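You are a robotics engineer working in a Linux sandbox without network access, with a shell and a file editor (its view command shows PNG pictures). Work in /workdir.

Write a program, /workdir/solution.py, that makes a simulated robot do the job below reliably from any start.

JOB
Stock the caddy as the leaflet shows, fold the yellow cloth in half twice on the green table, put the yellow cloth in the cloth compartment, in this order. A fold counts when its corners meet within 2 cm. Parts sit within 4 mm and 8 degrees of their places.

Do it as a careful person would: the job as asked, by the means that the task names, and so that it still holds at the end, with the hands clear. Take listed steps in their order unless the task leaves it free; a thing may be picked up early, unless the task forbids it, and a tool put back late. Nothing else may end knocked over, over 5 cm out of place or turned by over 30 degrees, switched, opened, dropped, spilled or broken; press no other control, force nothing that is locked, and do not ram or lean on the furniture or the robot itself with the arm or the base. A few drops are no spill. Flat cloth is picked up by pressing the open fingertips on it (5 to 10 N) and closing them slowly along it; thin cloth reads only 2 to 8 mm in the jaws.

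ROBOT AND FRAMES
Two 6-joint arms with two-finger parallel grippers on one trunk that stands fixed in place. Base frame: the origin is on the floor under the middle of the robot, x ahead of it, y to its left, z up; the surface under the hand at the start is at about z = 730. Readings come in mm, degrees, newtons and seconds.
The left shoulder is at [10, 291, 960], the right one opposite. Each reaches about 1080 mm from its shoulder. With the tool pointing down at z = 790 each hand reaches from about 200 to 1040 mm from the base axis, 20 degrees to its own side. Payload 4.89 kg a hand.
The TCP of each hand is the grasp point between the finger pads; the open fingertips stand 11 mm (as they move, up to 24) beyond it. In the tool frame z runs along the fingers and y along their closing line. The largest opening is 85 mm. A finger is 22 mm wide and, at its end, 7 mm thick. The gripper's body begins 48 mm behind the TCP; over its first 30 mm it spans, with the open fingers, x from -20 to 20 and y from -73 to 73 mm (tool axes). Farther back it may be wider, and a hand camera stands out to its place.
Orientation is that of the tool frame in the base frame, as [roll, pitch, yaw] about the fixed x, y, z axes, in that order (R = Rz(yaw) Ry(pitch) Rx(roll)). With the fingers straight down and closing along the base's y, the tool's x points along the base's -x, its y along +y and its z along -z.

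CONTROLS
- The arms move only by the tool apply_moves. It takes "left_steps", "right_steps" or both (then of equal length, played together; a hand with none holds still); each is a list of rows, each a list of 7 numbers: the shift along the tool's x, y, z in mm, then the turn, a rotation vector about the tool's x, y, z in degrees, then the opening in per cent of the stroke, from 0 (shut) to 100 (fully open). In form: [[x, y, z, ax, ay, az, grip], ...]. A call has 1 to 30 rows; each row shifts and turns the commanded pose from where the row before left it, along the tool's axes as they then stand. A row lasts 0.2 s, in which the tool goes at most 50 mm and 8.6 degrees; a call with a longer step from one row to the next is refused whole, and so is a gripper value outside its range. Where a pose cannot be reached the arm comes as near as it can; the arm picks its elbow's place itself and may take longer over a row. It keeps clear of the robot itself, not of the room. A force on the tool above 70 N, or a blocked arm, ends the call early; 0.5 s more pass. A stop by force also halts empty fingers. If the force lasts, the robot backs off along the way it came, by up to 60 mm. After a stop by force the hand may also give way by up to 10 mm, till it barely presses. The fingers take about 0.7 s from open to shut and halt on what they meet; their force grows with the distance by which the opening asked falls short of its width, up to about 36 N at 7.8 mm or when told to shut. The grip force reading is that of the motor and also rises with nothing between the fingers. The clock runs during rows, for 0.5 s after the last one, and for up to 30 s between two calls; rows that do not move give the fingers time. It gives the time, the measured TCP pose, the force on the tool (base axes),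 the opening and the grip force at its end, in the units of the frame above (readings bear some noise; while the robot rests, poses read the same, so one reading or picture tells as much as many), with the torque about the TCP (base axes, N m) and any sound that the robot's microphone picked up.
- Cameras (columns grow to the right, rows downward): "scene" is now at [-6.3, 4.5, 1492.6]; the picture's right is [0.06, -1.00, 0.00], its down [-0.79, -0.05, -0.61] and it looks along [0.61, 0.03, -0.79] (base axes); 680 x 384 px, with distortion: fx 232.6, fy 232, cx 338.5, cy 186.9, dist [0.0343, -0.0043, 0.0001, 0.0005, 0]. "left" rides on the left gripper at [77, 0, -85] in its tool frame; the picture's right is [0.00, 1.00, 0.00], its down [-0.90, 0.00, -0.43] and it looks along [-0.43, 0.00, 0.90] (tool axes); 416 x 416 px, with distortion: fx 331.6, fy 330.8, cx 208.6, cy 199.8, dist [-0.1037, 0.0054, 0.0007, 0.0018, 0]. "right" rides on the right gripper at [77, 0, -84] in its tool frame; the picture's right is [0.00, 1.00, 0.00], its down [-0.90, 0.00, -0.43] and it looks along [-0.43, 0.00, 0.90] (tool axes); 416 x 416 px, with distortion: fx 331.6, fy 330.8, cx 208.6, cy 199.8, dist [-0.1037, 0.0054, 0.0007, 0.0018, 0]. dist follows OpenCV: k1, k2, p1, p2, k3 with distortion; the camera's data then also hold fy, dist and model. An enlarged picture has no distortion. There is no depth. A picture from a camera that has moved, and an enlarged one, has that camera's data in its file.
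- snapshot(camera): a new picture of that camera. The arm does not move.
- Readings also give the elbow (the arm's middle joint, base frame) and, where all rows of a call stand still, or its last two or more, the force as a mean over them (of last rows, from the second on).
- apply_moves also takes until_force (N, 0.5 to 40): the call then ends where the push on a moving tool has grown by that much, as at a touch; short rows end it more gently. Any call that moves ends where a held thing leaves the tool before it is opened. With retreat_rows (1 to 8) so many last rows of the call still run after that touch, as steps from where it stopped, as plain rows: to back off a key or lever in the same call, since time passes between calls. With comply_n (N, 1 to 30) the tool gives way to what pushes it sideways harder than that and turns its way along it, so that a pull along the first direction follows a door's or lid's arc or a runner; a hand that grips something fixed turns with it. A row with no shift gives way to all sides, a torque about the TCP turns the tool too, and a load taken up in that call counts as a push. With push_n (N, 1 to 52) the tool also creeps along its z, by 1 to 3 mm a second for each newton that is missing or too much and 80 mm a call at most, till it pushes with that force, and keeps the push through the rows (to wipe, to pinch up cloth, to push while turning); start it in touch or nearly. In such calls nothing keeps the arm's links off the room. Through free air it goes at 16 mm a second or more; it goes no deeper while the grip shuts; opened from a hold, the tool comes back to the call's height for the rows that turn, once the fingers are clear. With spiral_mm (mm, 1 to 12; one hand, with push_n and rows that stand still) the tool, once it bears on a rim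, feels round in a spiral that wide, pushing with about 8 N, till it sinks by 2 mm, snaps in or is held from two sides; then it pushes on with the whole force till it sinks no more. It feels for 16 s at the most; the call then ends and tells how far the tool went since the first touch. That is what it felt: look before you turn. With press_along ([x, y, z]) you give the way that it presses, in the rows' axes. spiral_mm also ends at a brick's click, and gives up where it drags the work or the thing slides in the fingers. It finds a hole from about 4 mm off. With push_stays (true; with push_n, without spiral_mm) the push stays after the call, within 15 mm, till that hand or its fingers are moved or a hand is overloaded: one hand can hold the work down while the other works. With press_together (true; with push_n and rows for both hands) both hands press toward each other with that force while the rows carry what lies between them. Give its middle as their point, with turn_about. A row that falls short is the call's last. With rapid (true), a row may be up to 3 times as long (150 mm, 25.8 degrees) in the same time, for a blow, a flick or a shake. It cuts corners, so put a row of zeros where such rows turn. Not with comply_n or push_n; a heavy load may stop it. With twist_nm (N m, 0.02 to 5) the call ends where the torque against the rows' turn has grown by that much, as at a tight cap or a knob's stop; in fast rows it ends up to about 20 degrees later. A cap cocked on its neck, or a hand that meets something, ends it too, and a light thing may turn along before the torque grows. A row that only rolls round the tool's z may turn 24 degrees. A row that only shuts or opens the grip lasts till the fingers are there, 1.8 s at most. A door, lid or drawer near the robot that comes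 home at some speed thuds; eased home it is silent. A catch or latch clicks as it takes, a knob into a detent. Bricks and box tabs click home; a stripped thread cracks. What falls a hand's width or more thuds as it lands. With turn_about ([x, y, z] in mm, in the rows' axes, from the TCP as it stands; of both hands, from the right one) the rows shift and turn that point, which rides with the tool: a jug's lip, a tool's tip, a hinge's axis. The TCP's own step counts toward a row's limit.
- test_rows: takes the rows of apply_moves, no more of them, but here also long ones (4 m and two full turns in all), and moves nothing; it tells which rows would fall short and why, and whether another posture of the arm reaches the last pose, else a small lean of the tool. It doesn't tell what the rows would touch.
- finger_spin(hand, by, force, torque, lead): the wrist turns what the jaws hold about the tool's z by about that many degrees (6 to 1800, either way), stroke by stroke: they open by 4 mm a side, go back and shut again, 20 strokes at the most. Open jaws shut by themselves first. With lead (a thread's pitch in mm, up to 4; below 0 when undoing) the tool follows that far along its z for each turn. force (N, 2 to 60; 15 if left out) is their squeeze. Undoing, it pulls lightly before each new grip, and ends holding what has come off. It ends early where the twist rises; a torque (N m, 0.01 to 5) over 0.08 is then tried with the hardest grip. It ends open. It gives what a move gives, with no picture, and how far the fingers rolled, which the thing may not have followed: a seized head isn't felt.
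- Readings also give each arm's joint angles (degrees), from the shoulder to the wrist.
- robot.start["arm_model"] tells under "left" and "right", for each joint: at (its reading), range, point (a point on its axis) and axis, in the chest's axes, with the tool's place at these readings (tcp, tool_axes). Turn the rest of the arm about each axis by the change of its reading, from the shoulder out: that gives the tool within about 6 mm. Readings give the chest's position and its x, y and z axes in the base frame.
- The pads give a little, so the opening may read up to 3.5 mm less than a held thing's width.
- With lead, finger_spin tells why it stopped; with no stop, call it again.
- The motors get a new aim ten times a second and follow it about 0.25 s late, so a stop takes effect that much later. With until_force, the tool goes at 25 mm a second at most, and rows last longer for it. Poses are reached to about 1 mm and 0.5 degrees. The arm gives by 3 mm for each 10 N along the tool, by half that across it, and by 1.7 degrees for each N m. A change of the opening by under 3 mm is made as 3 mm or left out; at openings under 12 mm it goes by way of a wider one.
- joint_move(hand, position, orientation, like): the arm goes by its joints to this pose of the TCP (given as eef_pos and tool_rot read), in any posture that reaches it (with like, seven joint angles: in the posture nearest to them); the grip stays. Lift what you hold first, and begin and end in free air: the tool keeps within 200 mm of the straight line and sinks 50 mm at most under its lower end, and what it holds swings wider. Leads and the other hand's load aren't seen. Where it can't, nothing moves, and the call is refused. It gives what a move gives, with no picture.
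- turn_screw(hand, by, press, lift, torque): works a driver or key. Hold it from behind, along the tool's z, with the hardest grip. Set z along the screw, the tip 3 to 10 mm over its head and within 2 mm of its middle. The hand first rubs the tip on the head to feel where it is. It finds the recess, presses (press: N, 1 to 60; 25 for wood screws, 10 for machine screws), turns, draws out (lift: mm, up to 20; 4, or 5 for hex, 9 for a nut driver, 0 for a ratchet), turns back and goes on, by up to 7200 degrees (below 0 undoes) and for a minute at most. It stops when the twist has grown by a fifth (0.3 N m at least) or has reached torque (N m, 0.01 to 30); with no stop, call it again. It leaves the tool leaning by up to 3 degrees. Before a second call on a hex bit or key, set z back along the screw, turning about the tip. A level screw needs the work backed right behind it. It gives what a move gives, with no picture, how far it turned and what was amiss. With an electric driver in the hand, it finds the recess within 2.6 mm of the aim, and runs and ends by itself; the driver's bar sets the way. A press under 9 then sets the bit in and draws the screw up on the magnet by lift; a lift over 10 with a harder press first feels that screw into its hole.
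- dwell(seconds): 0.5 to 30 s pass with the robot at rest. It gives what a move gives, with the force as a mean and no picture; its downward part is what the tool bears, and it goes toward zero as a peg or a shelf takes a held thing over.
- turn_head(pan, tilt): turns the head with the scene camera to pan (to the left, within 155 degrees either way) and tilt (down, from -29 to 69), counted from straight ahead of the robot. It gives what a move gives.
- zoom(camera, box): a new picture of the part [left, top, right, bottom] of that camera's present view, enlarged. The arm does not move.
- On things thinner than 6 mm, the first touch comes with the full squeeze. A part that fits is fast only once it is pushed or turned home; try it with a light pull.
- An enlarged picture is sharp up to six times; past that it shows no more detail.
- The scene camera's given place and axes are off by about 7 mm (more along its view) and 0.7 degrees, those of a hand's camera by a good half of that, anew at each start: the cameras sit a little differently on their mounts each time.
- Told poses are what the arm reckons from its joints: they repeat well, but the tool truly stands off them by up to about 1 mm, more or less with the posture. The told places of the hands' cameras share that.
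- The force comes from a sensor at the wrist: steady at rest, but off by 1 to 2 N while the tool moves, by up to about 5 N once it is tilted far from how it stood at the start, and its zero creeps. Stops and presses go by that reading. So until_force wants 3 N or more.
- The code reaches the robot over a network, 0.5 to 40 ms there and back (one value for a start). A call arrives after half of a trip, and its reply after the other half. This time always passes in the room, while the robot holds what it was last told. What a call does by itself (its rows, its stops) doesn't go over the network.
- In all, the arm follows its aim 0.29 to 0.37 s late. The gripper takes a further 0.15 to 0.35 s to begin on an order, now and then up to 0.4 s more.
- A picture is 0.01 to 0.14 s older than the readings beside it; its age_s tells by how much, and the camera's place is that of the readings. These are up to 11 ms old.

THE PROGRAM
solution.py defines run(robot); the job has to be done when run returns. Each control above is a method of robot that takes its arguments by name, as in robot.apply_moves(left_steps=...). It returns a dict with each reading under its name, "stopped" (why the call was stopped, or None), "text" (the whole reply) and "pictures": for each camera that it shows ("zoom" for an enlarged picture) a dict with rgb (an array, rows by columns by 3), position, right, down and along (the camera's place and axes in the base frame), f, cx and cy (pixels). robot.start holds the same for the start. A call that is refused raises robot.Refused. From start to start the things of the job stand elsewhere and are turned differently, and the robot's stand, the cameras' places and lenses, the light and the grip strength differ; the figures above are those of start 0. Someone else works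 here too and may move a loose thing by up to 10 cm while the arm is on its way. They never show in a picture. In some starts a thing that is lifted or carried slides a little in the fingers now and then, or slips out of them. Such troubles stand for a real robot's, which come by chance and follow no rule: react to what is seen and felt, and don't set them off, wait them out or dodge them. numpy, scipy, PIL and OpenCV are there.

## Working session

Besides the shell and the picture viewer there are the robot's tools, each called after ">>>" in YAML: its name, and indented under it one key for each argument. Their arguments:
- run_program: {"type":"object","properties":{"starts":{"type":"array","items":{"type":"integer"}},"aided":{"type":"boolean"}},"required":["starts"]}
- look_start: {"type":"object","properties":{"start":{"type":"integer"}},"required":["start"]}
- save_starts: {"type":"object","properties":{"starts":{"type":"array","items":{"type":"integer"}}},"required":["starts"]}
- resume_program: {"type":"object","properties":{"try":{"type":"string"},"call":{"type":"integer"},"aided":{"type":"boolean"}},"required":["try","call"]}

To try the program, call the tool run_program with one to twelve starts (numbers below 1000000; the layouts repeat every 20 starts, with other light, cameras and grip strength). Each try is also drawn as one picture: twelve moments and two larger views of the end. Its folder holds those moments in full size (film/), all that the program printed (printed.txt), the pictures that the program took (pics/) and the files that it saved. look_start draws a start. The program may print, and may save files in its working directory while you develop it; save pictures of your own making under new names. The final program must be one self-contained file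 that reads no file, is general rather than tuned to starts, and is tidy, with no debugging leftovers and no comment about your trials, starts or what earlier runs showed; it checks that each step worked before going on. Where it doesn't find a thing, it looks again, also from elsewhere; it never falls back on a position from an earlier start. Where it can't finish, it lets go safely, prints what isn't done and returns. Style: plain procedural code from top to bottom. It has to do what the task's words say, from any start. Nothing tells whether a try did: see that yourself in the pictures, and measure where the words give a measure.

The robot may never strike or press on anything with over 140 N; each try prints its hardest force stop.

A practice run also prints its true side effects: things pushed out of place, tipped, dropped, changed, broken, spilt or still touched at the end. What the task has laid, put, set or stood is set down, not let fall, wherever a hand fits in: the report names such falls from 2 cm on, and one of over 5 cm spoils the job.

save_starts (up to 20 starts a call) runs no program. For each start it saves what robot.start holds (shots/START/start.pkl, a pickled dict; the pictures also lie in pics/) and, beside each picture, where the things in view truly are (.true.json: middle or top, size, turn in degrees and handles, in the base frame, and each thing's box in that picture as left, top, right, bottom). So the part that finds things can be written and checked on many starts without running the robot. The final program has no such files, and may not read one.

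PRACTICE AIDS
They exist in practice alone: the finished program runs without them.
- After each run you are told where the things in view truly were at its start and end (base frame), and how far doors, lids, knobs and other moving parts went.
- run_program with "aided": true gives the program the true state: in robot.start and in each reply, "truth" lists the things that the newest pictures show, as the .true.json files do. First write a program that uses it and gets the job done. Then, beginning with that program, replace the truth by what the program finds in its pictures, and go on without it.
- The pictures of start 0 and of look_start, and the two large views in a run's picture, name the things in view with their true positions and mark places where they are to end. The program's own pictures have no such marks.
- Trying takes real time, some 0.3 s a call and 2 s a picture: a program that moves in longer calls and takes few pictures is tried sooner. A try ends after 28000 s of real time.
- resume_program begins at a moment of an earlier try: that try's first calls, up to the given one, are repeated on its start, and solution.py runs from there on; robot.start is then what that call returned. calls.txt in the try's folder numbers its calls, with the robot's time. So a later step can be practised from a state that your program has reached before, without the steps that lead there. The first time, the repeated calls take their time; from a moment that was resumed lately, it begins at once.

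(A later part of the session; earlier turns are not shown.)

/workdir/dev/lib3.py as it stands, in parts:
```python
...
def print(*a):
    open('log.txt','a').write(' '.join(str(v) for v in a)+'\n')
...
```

>>> run_program:
  starts: [0,1,2,3,4,6,7,8,10,11]
  aided: true

```text
start 0: the program ran to its end; ended at 171 s after 78 calls; force stops 0; side effects: none; picture: runs/008_start0/film.png
truly, at the start (base frame, mm): contact spray can middle [747.0, -401.0, 778.0], turned 171.0 degrees; screen cleaner middle [442.0, -277.0, 775.0], turned 162.0 degrees; dusting brush middle [653.0, -380.0, 768.0], turned -91.0 degrees; solder dispenser middle [745.0, -260.0, 761.0], turned 87.0 degrees; heat paste middle [655.0, -486.0, 749.0], turned -60.0 degrees; orange tape roll middle [615.0, -293.0, 739.0], turned 176.0 degrees; fuse pack middle [599.0, -402.0, 745.0], turned 14.0 degrees; yellow cloth middle [707.0, 153.0, 746.0], its own corners [[601.0, 190.0, 735.0], [647.0, 145.0, 733.0], [738.0, 56.0, 731.0], [735.0, 212.0, 755.0]], 32% lying open; green table top [748.0, 28.0, 730.0], turned -90.0 degrees; cloth compartment top [669.0, -140.0, 736.0], turned -90.0 degrees; grey caddy middle [603.0, -140.0, 744.0], turned -90.0 degrees; folded blue t-shirt middle [638.0, -752.0, 759.0], turned -89.0 degrees
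truly, at the end (base frame, mm): contact spray can middle [747.0, -401.0, 778.0], turned 171.0 degrees; screen cleaner middle [442.0, -277.0, 775.0], turned 162.0 degrees; dusting brush middle [653.0, -380.0, 768.0], turned -91.0 degrees; solder dispenser middle [745.0, -260.0, 761.0], turned 87.0 degrees; heat paste middle [655.0, -486.0, 749.0], turned -60.0 degrees; orange tape roll middle [615.0, -293.0, 739.0], turned 176.0 degrees; fuse pack middle [599.0, -402.0, 745.0], turned 14.0 degrees; yellow cloth middle [600.0, 115.0, 740.0], its own corners [[610.0, 33.0, 749.0], [559.0, 179.0, 750.0], [642.0, 243.0, 739.0], [536.0, 187.0, 748.0]], 38% lying open; green table top [748.0, 28.0, 730.0], turned -90.0 degrees; cloth compartment top [669.0, -140.0, 736.0], turned -90.0 degrees; grey caddy middle [603.0, -140.0, 744.0], turned -90.0 degrees; leaflet middle [944.0, -100.0, 863.0], turned -90.0 degrees; folded blue t-shirt middle [638.0, -752.0, 759.0], turned -89.0 degrees

start 1: the program ran to its end; ended at 203 s after 86 calls; force stops 0; side effects: none; picture: runs/008_start1/film.png
truly, at the start (base frame, mm): contact spray can middle [537.0, -349.0, 778.0], turned 21.0 degrees; screen cleaner middle [703.0, -366.0, 775.0], turned -22.0 degrees; dusting brush middle [649.0, -239.0, 768.0], turned 165.0 degrees; solder dispenser middle [774.0, -432.0, 761.0], turned 26.0 degrees; heat paste middle [706.0, -239.0, 749.0], turned 78.0 degrees; orange tape roll middle [632.0, -403.0, 739.0], turned -75.0 degrees; fuse pack middle [786.0, -234.0, 745.0], turned -59.0 degrees; yellow cloth middle [697.0, 168.0, 752.0], its own corners [[603.0, 175.0, 740.0], [665.0, 158.0, 730.0], [784.0, 118.0, 731.0], [667.0, 207.0, 732.0]], 20%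 lying open; green table top [798.0, 77.0, 730.0], turned -90.0 degrees; cloth compartment top [719.0, -90.0, 736.0], turned -90.0 degrees; grey caddy middle [653.0, -90.0, 744.0], turned -90.0 degrees
truly, at the end (base frame, mm): contact spray can middle [537.0, -349.0, 778.0], turned 21.0 degrees; screen cleaner middle [703.0, -366.0, 775.0], turned -22.0 degrees; dusting brush middle [649.0, -239.0, 768.0], turned 165.0 degrees; solder dispenser middle [774.0, -432.0, 761.0], turned 26.0 degrees; heat paste middle [706.0, -239.0, 749.0], turned 78.0 degrees; orange tape roll middle [632.0, -403.0, 739.0], turned -75.0 degrees; fuse pack middle [786.0, -234.0, 745.0], turned -59.0 degrees; yellow cloth middle [665.0, 152.0, 738.0], its own corners [[787.0, 172.0, 731.0], [582.0, 238.0, 731.0], [771.0, 189.0, 735.0], [669.0, 22.0, 767.0]], 44% lying open; green table top [798.0, 77.0, 730.0], turned -90.0 degrees; cloth compartment top [719.0, -90.0, 736.0], turned -90.0 degrees; grey caddy middle [653.0, -90.0, 744.0], turned -90.0 degrees; leaflet middle [1015.0, -113.0, 863.0], turned -84.0 degrees

start 2: the program ran to its end; ended at 189 s after 81 calls; force stops 0; side effects: none; picture: runs/008_start2/film.png
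truly, at the start (base frame, mm): contact spray can middle [638.0, -415.0, 778.0], turned 61.0 degrees; screen cleaner middle [759.0, -301.0, 775.0], turned -152.0 degrees; dusting brush middle [483.0, -220.0, 768.0], turned 94.0 degrees; solder dispenser middle [503.0, -321.0, 761.0], turned 51.0 degrees; heat paste middle [651.0, -254.0, 749.0], turned -109.0 degrees; orange tape roll middle [572.0, -276.0, 739.0], turned -106.0 degrees; fuse pack middle [518.0, -370.0, 745.0], turned 99.0 degrees; yellow cloth middle [614.0, 165.0, 753.0], its own corners [[528.0, 190.0, 737.0], [576.0, 127.0, 731.0], [685.0, 92.0, 731.0], [590.0, 226.0, 731.0]], 20% lying open; green table top [748.0, 77.0, 730.0], turned -90.0 degrees; cloth compartment top [669.0, -90.0, 736.0], turned -90.0 degrees; grey caddy middle [603.0, -90.0, 744.0], turned -90.0 degrees
truly, at the end (base frame, mm): contact spray can middle [638.0, -415.0, 778.0], turned 61.0 degrees; screen cleaner middle [759.0, -301.0, 775.0], turned -152.0 degrees; dusting brush middle [483.0, -220.0, 768.0], turned 94.0 degrees; solder dispenser middle [503.0, -321.0, 761.0], turned 51.0 degrees; heat paste middle [651.0, -254.0, 749.0], turned -109.0 degrees; orange tape roll middle [572.0, -276.0, 739.0], turned -106.0 degrees; fuse pack middle [518.0, -370.0, 745.0], turned 99.0 degrees; yellow cloth middle [613.0, 160.0, 738.0], its own corners [[612.0, 290.0, 733.0], [648.0, 166.0, 731.0], [636.0, 60.0, 739.0], [534.0, 223.0, 732.0]], 37% lying open; green table top [748.0, 77.0, 730.0], turned -90.0 degrees; cloth compartment top [669.0, -90.0, 736.0], turned -90.0 degrees; grey caddy middle [603.0, -90.0, 744.0], turned -90.0 degrees; leaflet middle [940.0, -4.0, 863.0], turned -83.0 degrees

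start 3: the program ran to its end; ended at 186 s after 73 calls; force stops 0; side effects: none; picture: runs/008_start3/film.png
truly, at the start (base frame, mm): contact spray can middle [926.0, -363.0, 778.0], turned 41.0 degrees; screen cleaner middle [646.0, -278.0, 775.0], turned -167.0 degrees; dusting brush middle [552.0, -340.0, 768.0], turned 93.0 degrees; solder dispenser middle [641.0, -413.0, 761.0], turned 41.0 degrees; heat paste middle [857.0, -160.0, 749.0], turned 9.0 degrees; orange tape roll middle [805.0, -426.0, 739.0], turned 127.0 degrees; fuse pack middle [724.0, -302.0, 745.0], turned -2.0 degrees; yellow cloth middle [696.0, 179.0, 746.0], its own corners [[607.0, 249.0, 735.0], [641.0, 184.0, 731.0], [723.0, 81.0, 731.0], [770.0, 237.0, 736.0]], 29% lying open; green table top [798.0, 77.0, 730.0], turned -90.0 degrees; cloth compartment top [719.0, -90.0, 736.0], turned -90.0 degrees; grey caddy middle [653.0, -90.0, 744.0], turned -90.0 degrees
truly, at the end (base frame, mm): contact spray can middle [926.0, -363.0, 778.0], turned 41.0 degrees; screen cleaner middle [646.0, -278.0, 775.0], turned -167.0 degrees; dusting brush middle [552.0, -340.0, 768.0], turned 93.0 degrees; solder dispenser middle [641.0, -413.0, 761.0], turned 41.0 degrees; heat paste middle [857.0, -160.0, 749.0], turned 9.0 degrees; orange tape roll middle [805.0, -426.0, 739.0], turned 127.0 degrees; fuse pack middle [724.0, -302.0, 745.0], turned -2.0 degrees; yellow cloth middle [655.0, 59.0, 745.0], its own corners [[729.0, 120.0, 731.0], [691.0, 44.0, 754.0], [674.0, 87.0, 767.0], [578.0, 76.0, 750.0]], 17% lying open; green table top [798.0, 77.0, 730.0], turned -90.0 degrees; cloth compartment top [719.0, -90.0, 736.0], turned -90.0 degrees; grey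 caddy middle [653.0, -90.0, 744.0], turned -90.0 degrees; leaflet middle [1006.0, -110.0, 863.0], turned -90.0 degrees

start 4: the program ran to its end; ended at 184 s after 77 calls; force stops 0; side effects: none; picture: runs/008_start4/film.png
truly, at the start (base frame, mm): contact spray can middle [622.0, -284.0, 778.0], turned 38.0 degrees; screen cleaner middle [518.0, -470.0, 775.0], turned 66.0 degrees; dusting brush middle [764.0, -387.0, 768.0], turned 63.0 degrees; solder dispenser middle [619.0, -477.0, 761.0], turned -106.0 degrees; heat paste middle [634.0, -412.0, 749.0], turned -118.0 degrees; orange tape roll middle [701.0, -469.0, 739.0], turned 102.0 degrees; fuse pack middle [860.0, -151.0, 745.0], turned -73.0 degrees; yellow cloth middle [724.0, 212.0, 750.0], its own corners [[631.0, 226.0, 732.0], [696.0, 205.0, 731.0], [835.0, 177.0, 731.0], [705.0, 236.0, 737.0]], 22% lying open; green table top [798.0, 28.0, 730.0], turned -90.0 degrees; cloth compartment top [719.0, -140.0, 736.0], turned -90.0 degrees; grey caddy middle [653.0, -140.0, 744.0], turned -90.0 degrees
truly, at the end (base frame, mm): contact spray can middle [622.0, -284.0, 778.0], turned 38.0 degrees; screen cleaner middle [518.0, -470.0, 775.0], turned 66.0 degrees; solder dispenser middle [619.0, -477.0, 761.0], turned -106.0 degrees; heat paste middle [634.0, -412.0, 749.0], turned -118.0 degrees; orange tape roll middle [701.0, -469.0, 739.0], turned 102.0 degrees; fuse pack middle [860.0, -151.0, 745.0], turned -73.0 degrees; yellow cloth middle [658.0, 82.0, 736.0], its own corners [[695.0, 207.0, 732.0], [662.0, -7.0, 745.0], [663.0, -7.0, 752.0], [693.0, 150.0, 738.0]], 35% lying open; green table top [798.0, 28.0, 730.0], turned -90.0 degrees; cloth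 compartment top [719.0, -140.0, 736.0], turned -90.0 degrees; grey caddy middle [653.0, -140.0, 744.0], turned -90.0 degrees; leaflet middle [1026.0, -71.0, 863.0], turned -92.0 degrees

start 6: the program ran to its end; ended at 172 s after 85 calls; force stops 0; side effects: none; picture: runs/008_start6/film.png
truly, at the start (base frame, mm): contact spray can middle [602.0, -442.0, 778.0], turned -20.0 degrees; screen cleaner middle [524.0, -222.0, 775.0], turned -118.0 degrees; dusting brush middle [591.0, -220.0, 768.0], turned -63.0 degrees; solder dispenser middle [532.0, -313.0, 761.0], turned -17.0 degrees; heat paste middle [618.0, -330.0, 749.0], turned -134.0 degrees; orange tape roll middle [777.0, -283.0, 739.0], turned 138.0 degrees; fuse pack middle [461.0, -322.0, 745.0], turned -6.0 degrees; yellow cloth middle [654.0, 283.0, 749.0], its own corners [[555.0, 275.0, 735.0], [609.0, 260.0, 731.0], [727.0, 216.0, 731.0], [654.0, 322.0, 750.0]], 27% lying open; green table top [748.0, 77.0, 730.0], turned -90.0 degrees; cloth compartment top [669.0, -90.0, 736.0], turned -90.0 degrees; grey caddy middle [603.0, -90.0, 744.0], turned -90.0 degrees; leaflet middle [956.0, -208.0, 863.0], turned -82.0 degrees
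truly, at the end (base frame, mm): contact spray can middle [602.0, -442.0, 778.0], turned -20.0 degrees; screen cleaner middle [524.0, -222.0, 775.0], turned -118.0 degrees; dusting brush middle [591.0, -220.0, 768.0], turned -63.0 degrees; solder dispenser middle [532.0, -313.0, 761.0], turned -17.0 degrees; heat paste middle [618.0, -330.0, 749.0], turned -134.0 degrees; orange tape roll middle [777.0, -283.0, 739.0], turned 138.0 degrees; fuse pack middle [461.0, -322.0, 745.0], turned -6.0 degrees; yellow cloth middle [635.0, 150.0, 740.0], its own corners [[617.0, 76.0, 744.0], [523.0, 191.0, 731.0], [612.0, 294.0, 734.0], [631.0, 215.0, 755.0]], 36% lying open; green table top [748.0, 77.0, 730.0], turned -90.0 degrees; cloth compartment top [669.0, -90.0, 736.0], turned -90.0 degrees; grey caddy middle [603.0, -90.0, 744.0], turned -90.0 degrees; leaflet middle [956.0, -208.0, 863.0], turned -82.0 degrees

start 7: the program ran to its end; ended at 183 s after 82 calls; force stops 0; side effects: none; picture: runs/008_start7/film.png
truly, at the start (base frame, mm): contact spray can middle [567.0, -401.0, 778.0], turned -62.0 degrees; screen cleaner middle [529.0, -324.0, 775.0], turned 109.0 degrees; dusting brush middle [681.0, -279.0, 768.0], turned 154.0 degrees; solder dispenser middle [510.0, -444.0, 761.0], turned 134.0 degrees; heat paste middle [743.0, -307.0, 749.0], turned 160.0 degrees; orange tape roll middle [792.0, -434.0, 739.0], turned -178.0 degrees; fuse pack middle [460.0, -281.0, 745.0], turned -52.0 degrees; yellow cloth middle [634.0, 149.0, 748.0], its own corners [[541.0, 184.0, 736.0], [581.0, 135.0, 731.0], [693.0, 65.0, 731.0], [655.0, 209.0, 741.0]], 24% lying open; green table top [748.0, 27.0, 730.0], turned -90.0 degrees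; cloth compartment top [669.0, -140.0, 736.0], turned -90.0 degrees; grey caddy middle [603.0, -140.0, 744.0], turned -90.0 degrees
truly, at the end (base frame, mm): contact spray can middle [567.0, -401.0, 778.0], turned -62.0 degrees; screen cleaner middle [529.0, -324.0, 775.0], turned 109.0 degrees; dusting brush middle [681.0, -279.0, 768.0], turned 154.0 degrees; solder dispenser middle [510.0, -444.0, 761.0], turned 134.0 degrees; heat paste middle [743.0, -307.0, 749.0], turned 160.0 degrees; fuse pack middle [460.0, -281.0, 745.0], turned -52.0 degrees; yellow cloth middle [620.0, 40.0, 742.0], its own corners [[628.0, 10.0, 734.0], [594.0, 29.0, 748.0], [588.0, 145.0, 733.0], [686.0, 86.0, 731.0]], 30% lying open; green table top [748.0, 27.0, 730.0], turned -90.0 degrees; cloth compartment top [669.0, -140.0, 736.0], turned -90.0 degrees; grey caddy middle [603.0, -140.0, 744.0], turned -90.0 degrees; leaflet middle [966.0, -95.0, 863.0], turned -92.0 degrees

start 8: the program ran to its end; ended at 177 s after 78 calls; force stops 0; side effects: none; picture: runs/008_start8/film.png
truly, at the start (base frame, mm): contact spray can middle [561.0, -504.0, 778.0], turned 82.0 degrees; screen cleaner middle [396.0, -411.0, 775.0], turned 97.0 degrees; dusting brush middle [550.0, -325.0, 768.0], turned -125.0 degrees; solder dispenser middle [424.0, -336.0, 761.0], turned 63.0 degrees; heat paste middle [495.0, -490.0, 749.0], turned -35.0 degrees; orange tape roll middle [657.0, -502.0, 739.0], turned -35.0 degrees; fuse pack middle [560.0, -431.0, 745.0], turned 2.0 degrees; yellow cloth middle [640.0, 64.0, 748.0], its own corners [[557.0, 124.0, 743.0], [580.0, 51.0, 730.0], [679.0, -16.0, 731.0], [782.0, 79.0, 731.0]], 31% lying open; green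 table top [698.0, -22.0, 730.0], turned -90.0 degrees; cloth compartment top [619.0, -190.0, 736.0], turned -90.0 degrees; grey caddy middle [553.0, -190.0, 744.0], turned -90.0 degrees; leaflet middle [898.0, -245.0, 863.0], turned -97.0 degrees; folded blue t-shirt middle [588.0, -802.0, 759.0], turned -89.0 degrees
truly, at the end (base frame, mm): contact spray can middle [561.0, -504.0, 778.0], turned 82.0 degrees; screen cleaner middle [396.0, -411.0, 775.0], turned 97.0 degrees; dusting brush middle [550.0, -325.0, 768.0], turned -125.0 degrees; solder dispenser middle [424.0, -336.0, 761.0], turned 63.0 degrees; heat paste middle [495.0, -490.0, 749.0], turned -35.0 degrees; orange tape roll middle [657.0, -502.0, 739.0], turned -35.0 degrees; fuse pack middle [560.0, -431.0, 745.0], turned 2.0 degrees; yellow cloth middle [566.0, 44.0, 742.0], its own corners [[567.0, -17.0, 743.0], [606.0, 106.0, 758.0], [581.0, 198.0, 742.0], [595.0, 104.0, 744.0]], 25% lying open; green table top [698.0, -22.0, 730.0], turned -90.0 degrees; cloth compartment top [619.0, -190.0, 736.0], turned -90.0 degrees; grey caddy middle [553.0, -190.0, 744.0], turned -90.0 degrees; leaflet middle [898.0, -245.0, 863.0], turned -97.0 degrees; folded blue t-shirt middle [588.0, -802.0, 759.0], turned -89.0 degrees

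start 10: the program ran to its end; ended at 225 s after 119 calls; force stops 0; side effects: none; picture: runs/008_start10/film.png
truly, at the start (base frame, mm): contact spray can middle [786.0, -472.0, 778.0], turned -60.0 degrees; screen cleaner middle [770.0, -344.0, 775.0], turned 120.0 degrees; dusting brush middle [710.0, -466.0, 768.0], turned 180.0 degrees; solder dispenser middle [518.0, -387.0, 761.0], turned -164.0 degrees; heat paste middle [531.0, -327.0, 749.0], turned -59.0 degrees; orange tape roll middle [857.0, -352.0, 739.0], turned 88.0 degrees; fuse pack middle [607.0, -343.0, 745.0], turned 97.0 degrees; yellow cloth middle [721.0, 160.0, 748.0], its own corners [[626.0, 194.0, 736.0], [677.0, 154.0, 731.0], [779.0, 78.0, 731.0], [730.0, 251.0, 731.0]], 22% lying open; green table top [848.0, -23.0, 730.0], turned -90.0 degrees; cloth compartment top [769.0, -190.0, 736.0], turned -90.0 degrees; grey caddy middle [703.0, -190.0, 744.0], turned -90.0 degrees; folded blue t-shirt middle [738.0, -802.0, 759.0], turned -89.0 degrees; folded blue t-shirt middle [734.0, -812.0, 739.0], turned -91.0 degrees
truly, at the end (base frame, mm): contact spray can middle [786.0, -472.0, 778.0], turned -60.0 degrees; screen cleaner middle [770.0, -344.0, 775.0], turned 120.0 degrees; dusting brush middle [710.0, -466.0, 768.0], turned 180.0 degrees; solder dispenser middle [518.0, -387.0, 761.0], turned -164.0 degrees; heat paste middle [531.0, -327.0, 749.0], turned -59.0 degrees; orange tape roll middle [857.0, -352.0, 739.0], turned 88.0 degrees; fuse pack middle [607.0, -343.0, 745.0], turned 97.0 degrees; yellow cloth middle [658.0, 104.0, 735.0], its own corners [[630.0, -20.0, 732.0], [633.0, 235.0, 735.0], [606.0, 239.0, 731.0], [587.0,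 -22.0, 731.0]], 48% lying open; green table top [848.0, -23.0, 730.0], turned -90.0 degrees; cloth compartment top [769.0, -190.0, 736.0], turned -90.0 degrees; grey caddy middle [703.0, -190.0, 744.0], turned -90.0 degrees

start 11: the program ran to its end; ended at 190 s after 94 calls; force stops 1, the hardest at 70 N; side effects: none; picture: runs/008_start11/film.png
truly, at the start (base frame, mm): contact spray can middle [720.0, -187.0, 778.0], turned 178.0 degrees; screen cleaner middle [635.0, -388.0, 775.0], turned -154.0 degrees; dusting brush middle [791.0, -225.0, 768.0], turned 110.0 degrees; solder dispenser middle [547.0, -234.0, 761.0], turned 74.0 degrees; heat paste middle [492.0, -269.0, 749.0], turned -49.0 degrees; orange tape roll middle [490.0, -379.0, 739.0], turned 105.0 degrees; fuse pack middle [658.0, -212.0, 745.0], turned -158.0 degrees; yellow cloth middle [625.0, 322.0, 746.0], its own corners [[528.0, 359.0, 733.0], [579.0, 323.0, 731.0], [692.0, 241.0, 731.0], [642.0, 381.0, 734.0]], 24% lying open; green table top [698.0, 127.0, 730.0], turned -90.0 degrees; cloth compartment top [619.0, -40.0, 736.0], turned -90.0 degrees; grey caddy middle [553.0, -40.0, 744.0], turned -90.0 degrees; leaflet middle [843.0, 78.0, 863.0], turned -91.0 degrees
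truly, at the end (base frame, mm): contact spray can middle [720.0, -187.0, 778.0], turned 178.0 degrees; dusting brush middle [791.0, -225.0, 768.0], turned 110.0 degrees; solder dispenser middle [547.0, -234.0, 761.0], turned 74.0 degrees; heat paste middle [492.0, -269.0, 749.0], turned -49.0 degrees; fuse pack middle [658.0, -212.0, 745.0], turned -158.0 degrees; yellow cloth middle [567.0, 225.0, 739.0], its own corners [[622.0, 360.0, 731.0], [739.0, 189.0, 733.0], [503.0, 107.0, 731.0], [394.0, 286.0, 735.0]], 64% lying open; green table top [698.0, 127.0, 730.0], turned -90.0 degrees; cloth compartment top [619.0, -40.0, 736.0], turned -90.0 degrees; leaflet middle [843.0, 78.0, 863.0], turned -91.0 degrees; grey caddy middle [553.0, -40.0, 744.0], turned -90.0 degrees
```

```bash
cd /workdir; for d in runs/008*; do echo $d; grep -E '^(FLAT|FOLD|STOP|OFF|REACH)' $d/log.txt | grep -v 'force on the tool changed' | cut -c1-90 ; done; cat runs/008*/log.txt | grep ^PINCH | python3 -c "
import sys,collections
D=collections.defaultdict(list); R=[]
for l in sys.stdin:
    a=l.split()
    if a[1]=='reshut': R.append((a[2],a[3])); continue
    ok=float(a[10])>.9; D[a[1]].append(ok); D['var '+a[3]].append(ok)
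    if ok: D['strong '+a[3]].append(float(a[13])>18)
for k in sorted(D): print(k,sum(D[k]),'/',len(D[k]),end='; ')
print(R)
"
```

```text
runs/008_start0
runs/008_start1
STOP grip stopped in row 3 (left hand): the held thing left the tool; the commanded pose i
runs/008_start10
REACH right [863.   7. 871.] 814 -87
FLAT [268, 385, 265, 260, 361, 262]
FOLD1 P [264, 270, 27, 47, 272, 274]
OFF left 14.6 []
OFF left 24.4 []
OFF right 8.1 []
OFF left 16.7 []
OFF left 29.7 []
OFF left 20.3 []
OFF left 32.7 []
OFF left 8.9 []
FOLD2 2 [255, 260, 27, 43, 261, 261]
runs/008_start11
OFF left 6.2 []
REACH right [410. 154. 850.] 575 177
REACH right [410. 154. 765.] 561 177
OFF left 215.6 []
OFF right 84.2 []
REACH right [410. 154. 752.] 563 176
REACH right [410. 154. 751.] 563 176
REACH right [413. 154. 751.] 564 176
REACH right [415. 154. 751.] 566 175
REACH right [418. 154. 751.] 567 175
REACH right [420. 154. 751.] 568 175
REACH right [420. 154. 751.] 568 175
STOP stopped in row 5 (left hand): the arm was blocked (arm near the other arm); the comma
REACH right [417. 158. 767.] 569 175
REACH right [417. 158. 860.] 584 175
STOP stopped in row 5 (left hand): the arm was blocked (arm near the other arm); the comma
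REACH right [416. 118. 844.] 545 173
STOP stopped in row 6 (left hand): the force on the tool passed its limit at 70 N (the rea
OFF right 9.3 ['stops so far: 3, the hardest at 70 N']
runs/008_start2
runs/008_start3
OFF left 6.3 []
runs/008_start4
OFF left 6.0 []
runs/008_start6
runs/008_start7
OFF left 6.1 []
OFF left 7.0 []
runs/008_start8
edgeB0 6 / 6; edgeV0 16 / 18; edgeV1 2 / 2; fold1P0 2 / 2; fold2v2_0 1 / 2; fold2v2_1 0 / 1; fold2v2_2 0 / 1; kite0 56 / 57; kite1 2 / 2; strong a 15 / 30; strong b 21 / 29; strong c 18 / 26; var a 30 / 32; var b 29 / 30; var c 26 / 29; [('2.1', '35.6'), ('2.1', '35.7'), ('7.6', '17.7'), ('0.0', '21.7'), ('8.4', '17.3'), ('2.0', '36.7'), ('2.0', '36.7'), ('1.5', '37.2'), ('2.0', '36.7'), ('2.0', '36.7'), ('1.9', '34.9'), ('1.5', '34.6'), ('1.5', '35.0'), ('1.9', '34.9'), ('1.5', '35.3'), ('2.7', '34.0'), ('2.0', '33.9'), ('2.0', '33.4'), ('2.4', '5.0'), ('1.8', '40.9'), ('1.8', '41.2'), ('1.6', '32.9'), ('3.2', '3.2'), ('2.3', '33.0'), ('2.1', '33.9'), ('3.9', '12.0'), ('2.3', '43.8')]
```

```bash
cd /workdir; ls; ls runs | tail -30; cat dev/lib3.py
```

```text
dev
mont.py
pics
runs
shots
solution.py
start0
002_start0
003_start0
004_start0
004_start1
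004_start2
005_start1
006_start0
006_start1
006_start2
006_start3
006_start4
006_start6
006_start7
006_start8
007_start0
008_start0
008_start1
008_start10
008_start11
008_start2
008_start3
008_start4
008_start6
008_start7
008_start8
import numpy as np, cv2, time, pickle
from scipy.spatial.transform import Rotation as Rot
S={}
def print(*a):
    open('log.txt','a').write(' '.join(str(v) for v in a)+'\n')
HANDS=('left','right')
def unit(v):
    v=np.array(v,float); return v/np.linalg.norm(v)
def heading(v): return float(np.degrees(np.arctan2(v[1],v[0])))
def way(a): return np.array([np.cos(np.radians(a)),np.sin(np.radians(a))])
def wrap(a,per=360): return (a+per/2)%per-per/2
def begin(robot):
    S['robot']=robot; S['r']=robot.start; S['t0']=time.time()
    S['grip']={h:min(100,robot.start[h+'_width']/85*100) if robot.start[h+'_width']>12 else 0 for h in HANDS}
    S['cmd']={h:pose(h) for h in HANDS}
def call(name,**kw):
    r=getattr(S['robot'],name)(**kw)
    if 'left_eef_pos' in r: S['r']=r
    return r
def pose(h):
    r=S['r']; return np.array(r[h+'_eef_pos'],float),Rot.from_euler('xyz',r[h+'_tool_rot'],degrees=True).as_matrix()
def down(yaw=0,lean=0,side=0):
    return Rot.from_euler('z',yaw,degrees=True).as_matrix()@np.diag([-1.,1,-1])@Rot.from_euler('yx',[-lean,side],degrees=True).as_matrix()
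def tip(d,a):
    "rotation that leans the fingers' direction toward horizontal d by a"
    d=unit(d); return Rot.from_rotvec(np.radians(a)*np.array([d[1],-d[0],0])).as_matrix()
def reach(h,p,R):
    s=1 if h=='left' else -1
    W=np.array(p)-242*R[:,2]-[60,420*s,960]
    phi=np.arctan2(W[1],W[0])+s*np.arcsin(min(1,134/np.hypot(W[0],W[1])))
    n=np.array([-np.sin(phi),np.cos(phi),0]); a=unit(np.cross(R[:,2],n))
    v=W-100*a; v-=n*(v@n)
    q7=s*np.degrees(np.arctan2(-R[:,0]@np.cross(a,R[:,2]),-R[:,0]@a))
    return np.linalg.norm(v),q7
def move(left=None,right=None,step=45,turn=8,wait=0,**kw):
    ways={h:w for h,w in(('left',left),('right',right)) if w is not None}
    cur={h:S['cmd'][h] for h in ways}; rows={h:[] for h in ways}
    for k in range(len(next(iter(ways.values())))):
        n=1; seg={}
        for h,w in ways.items():
            p,R,g=(list(w[k])+[None,None])[:3]
            p0,R0=cur[h]; p=p0 if p is None else np.array(p,float); R=R0 if R is None else R
            rv=Rot.from_matrix(R0.T@R).as_rotvec()
            n=max(n,int(np.ceil(np.linalg.norm(p-p0)/step)),int(np.ceil(np.degrees(np.linalg.norm(rv))/turn)))
            seg[h]=(p0,R0,p,rv,g); cur[h]=(p,R)
            d,q=reach(h,p,R)
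            if d>812 or abs(q)>170: print('REACH',h,p.round(),round(d),round(q))
        for h,(p0,R0,p,rv,g) in seg.items():
            g0=S['grip'][h]; g=g0 if g is None else g
            for i in range(n):
                Ri=R0@Rot.from_rotvec(rv*i/n).as_matrix()
                rows[h].append([*map(float,Ri.T@(p-p0)/n),*map(float,np.degrees(rv)/n),float(g)])
            S['grip'][h]=g
    for h in rows: rows[h]+=[[0,0,0,0,0,0,float(S['grip'][h])]]*wait
    N=len(next(iter(rows.values())))
    for i in range(0,N,30):
        r=call('apply_moves',**{h+'_steps':v[i:i+30] for h,v in rows.items()},**kw)
        if r['stopped']: print('STOP',r['stopped'][:110]); break
    for h in ways:
        p,R=pose(h); e=np.linalg.norm(p-cur[h][0])
        if e>6 and not r['stopped'] and not kw: print('OFF',h,round(e,1),[l for l in r['text'].split('\n') if not l.startswith(('left','right','chest','head','time'))])
        S['cmd'][h]=pose(h) if r['stopped'] or 'push_n' in kw or e>6 else cur[h]
    return r
def go(h,p=None,R=None,g=None,**kw): return move(**{h:[(p,R,g)]},**kw)
def grip(hs,gs,**kw):
    hs=[hs] if isinstance(hs,str) else hs
    for h in hs: S['grip'][h]=gs[-1]
    r=call('apply_moves',**{h+'_steps':[[0,0,0,0,0,0,float(g)] for g in gs] for h in hs},**kw)
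    if r['stopped']: print('STOP grip',r['stopped'][:110])
    if kw or r['stopped']:
        for h in hs: S['cmd'][h]=pose(h)
    return r
def st(h,tag=''):
    r=S['r']; print(tag,'t',r['time'],'real',round(time.time()-S['t0']),h,r[h+'_eef_pos'],r[h+'_tool_rot'],'F',r[h+'_ft_force'],'w',r[h+'_width'],'gf',r[h+'_grasp_force'])
def proj(c,P):
    P=np.atleast_2d(np.array(P,float))-c['position']
    x=P@c['right']/(P@c['along']); y=P@c['down']/(P@c['along'])
    if 'dist' in c:
        k1,k2,p1,p2,k3=c['dist']; r2=x*x+y*y; f=1+k1*r2+k2*r2*r2
        x,y=x*f+2*p1*x*y+p2*(r2+2*x*x),y*f+p1*(r2+2*y*y)+2*p2*x*y
    return np.c_[c['f']*x+c['cx'],c.get('fy',c['f'])*y+c['cy']]
def zoom_at(P,size):
    c=S.get('scene') or S['robot'].start['pictures'].get('scene')
    if c is None: c=S['scene']=call('snapshot',camera='scene')['pictures']['scene']
    u=proj(c,P)[0]; hh=size/2*c['f']/((np.array(P)-c['position'])@c['along']); w=hh*680/384
    b=[max(0,u[0]-w),max(0,u[1]-hh),min(680,u[0]+w),min(384,u[1]+hh)]
    return call('zoom',camera='scene',box=[int(v) for v in b])
def truth(r,name):
    for t in r.get('truth') or []:
        if t['name']==name: S[name]=t; return t
def cloth(r,tag=''):
    t=truth(r,'yellow cloth')
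    if t: print(tag,'cloth',t['centre'],t['own_corners'],t.get('lies_open'),{k:v for k,v in t.items() if k not in('name','centre','own_corners','lies_open','corners')})
    return t
def rectify(c,o,n,z=732,res=1.):
    X,Y=np.meshgrid(o[0]+np.arange(n)*res,o[1]+np.arange(n)*res)
    u=proj(c,np.c_[X.ravel(),Y.ravel(),np.full(X.size,z)]).reshape(n,n,2).astype(np.float32)
    return cv2.remap(c['rgb'],u[...,0],u[...,1],cv2.INTER_LINEAR)

def yellow(rgb):
    r,g,b=cv2.GaussianBlur(rgb,(0,0),0.8).astype(float).transpose(2,0,1)
    return ((r>g*0.9)&(r-b>0.36*r)&(g>0.6*r)&(r>40)).astype(np.uint8)
def outline(c,mid):
    o=np.array(mid[:2])-300; im=rectify(c,o,600); m=yellow(im)
    cs,_=cv2.findContours(m,cv2.RETR_EXTERNAL,cv2.CHAIN_APPROX_NONE)
    k=max(cs,key=cv2.contourArea)
    return (k[:,0]+o).astype(float),im,o
def look(mid,tag):
    p=np.array([min(mid[0]+30,720),mid[1],1130.])
    if S['cmd']['right'][0][1]>-150: move(left=[(p,down(0,-12),100)],right=[([450,-220,1000],down())],wait=1)
    else: go('left',p,down(0,-12),100,wait=1)
    r=call('snapshot',camera='left'); t=cloth(r,tag)
    k,im,o=outline(r['pictures']['left'],mid)
    im=np.ascontiguousarray(im.transpose(1,0,2)[::-1,::-1,::-1])
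    px=lambda q:(int(599-(q[1]-o[1])),int(599-(q[0]-o[0])))
    for q,a in vertices(k): cv2.circle(im,px(q),3,(0,0,255),1)
    for i,q in enumerate(t['own_corners']): cv2.putText(im,str(i),(px(q)[0]-4,px(q)[1]+4),0,0.45,(255,0,0),1)
    S['n']=S.get('n',0)+1
    cv2.imwrite(f"top{S['n']:02d}_{tag}.png",im[70:530,40:560])
    print('area',round(area(k),3))
    return k,t
def area(k): return cv2.contourArea(k.astype(np.float32))/275**2
def vertices(k):
    P=cv2.approxPolyDP(k.astype(np.float32)[:,None],5,True)[:,0].astype(float)
    return [(q,a) for q in P for a in [inward(k,q,40)[1]] if a<160]
def inward(k,q,r=45):
    m=np.zeros((2*r+1,2*r+1),np.uint8); cv2.fillPoly(m,[np.round(k-q+r).astype(np.int32)],1)
    y,x=np.nonzero(m); v=np.c_[x,y]-r; v=v[np.hypot(*v.T)<r]
    if not len(v): return np.array([1.,0]),0
    return unit(v.mean(0)+1e-6),len(v)/(np.pi*r*r)*360
def ext(w): return 11+np.sqrt(57.15**2-(w/2-4.9)**2)-43.9
def tcp(q,R,w,h=0):
    low=R[:,2]*ext(w)+R[:,0]*-11*np.sign(R[2,0])*(abs(R[2,0])>.05)
    return np.array([*q,731+h])-low

import random
def pinch(g,w=44,f=6,tag='',pull=None):
    "g: hand -> (xy, R)"
    if any(np.linalg.norm(S['cmd'][h][0][:2]-q)>40 for h,(q,R) in g.items()):
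        move(**{h:[([*q,max(850,S['cmd'][h][0][2]-150)],R,w/.85),(tcp(q,R,w,12),)] for h,(q,R) in g.items()},wait=1)
    else: move(**{h:[(tcp(q,R,w,12),R,w/.85)] for h,(q,R) in g.items()},wait=3)
    F0={h:S['r'][h+'_ft_force'][2] for h in g}
    move(**{h:[(tcp(q,R,w,-1),)] for h,(q,R) in g.items()},step=7,wait=1)
    for i in range(3):
        F={h:S['r'][h+'_ft_force'][2]-F0[h] for h in g}
        if all(abs(v-f)<2.5 for v in F.values()): break
        move(**{h:[(S['cmd'][h][0]+[0,0,(F[h]-f)/3.3],)] for h in g},wait=1)
    var=random.choice('abc'); t=S['r']['time']
    seq={'a':[0,0],'b':[w-8,w-16,w-24,0,0],'c':[w-7,w-14,w-21,16,0,0]}[var]
    n=len(seq)-1
    move(**{h:[(S['cmd'][h][0]+np.array([*(pull[h] if pull else (0,0)),0.8])*min(1,(i+1)/n),None,v/.85) for i,v in enumerate(seq)] for h in g})
    F2={h:S['r'][h+'_ft_force'][2]-F0[h] for h in g}; g1={h:S['r'][h+'_grasp_force'] for h in g}; t=S['r']['time']-t
    move(**{h:[(S['cmd'][h][0]+[0,0,12],)] for h in g})
    r=S['r']
    for h in g:
        print('PINCH',tag,h[0],var,'w0',w,'F',round(F[h]),round(F2[h]),'w',r[h+'_width'],'gf',round(g1[h]),round(r[h+'_grasp_force']),'dt',round(t,1))
        if r[h+'_width']>0.9 and r[h+'_grasp_force']<18:
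            r=grip(h,[3,0,0]); print('PINCH   reshut',r[h+'_width'],r[h+'_grasp_force'])
    return {h:r[h+'_width']>0.9 for h in g}
def lean_for(h,q,yaw,z=755):
    for lean in [0,10,-10,15,-15,20,-20,25,-25,30,-30,35,-35,40,-40]:
        if reach(h,[*q,z],down(yaw,lean))[0]<800 and reach(h,[*q,860],down(yaw,lean))[0]<808: return down(yaw,lean)
    return down(yaw)
def grab(spec,tag,w=44,pull=None):
    "spec: hand -> (point, inward dir, R)"
    todo=dict(spec); got={}
    for n in range(3):
        g={h:(q+d*3*n,R) for h,(q,d,R) in todo.items()}
        ok=pinch(g,w+5*n,tag=f'{tag}{n}',pull=pull if n==0 else None)
        for h in g:
            if ok[h]: got[h]=g[h]; del todo[h]
        if not todo: break
    return got
def letgo(hs,w=50):
    grip(hs,[w/.85,w/.85])
    move(**{h:[(S['cmd'][h][0]+[0,0,110],)] for h in hs})
def Rz(a): return Rot.from_euler('z',a,degrees=True).as_matrix()
```

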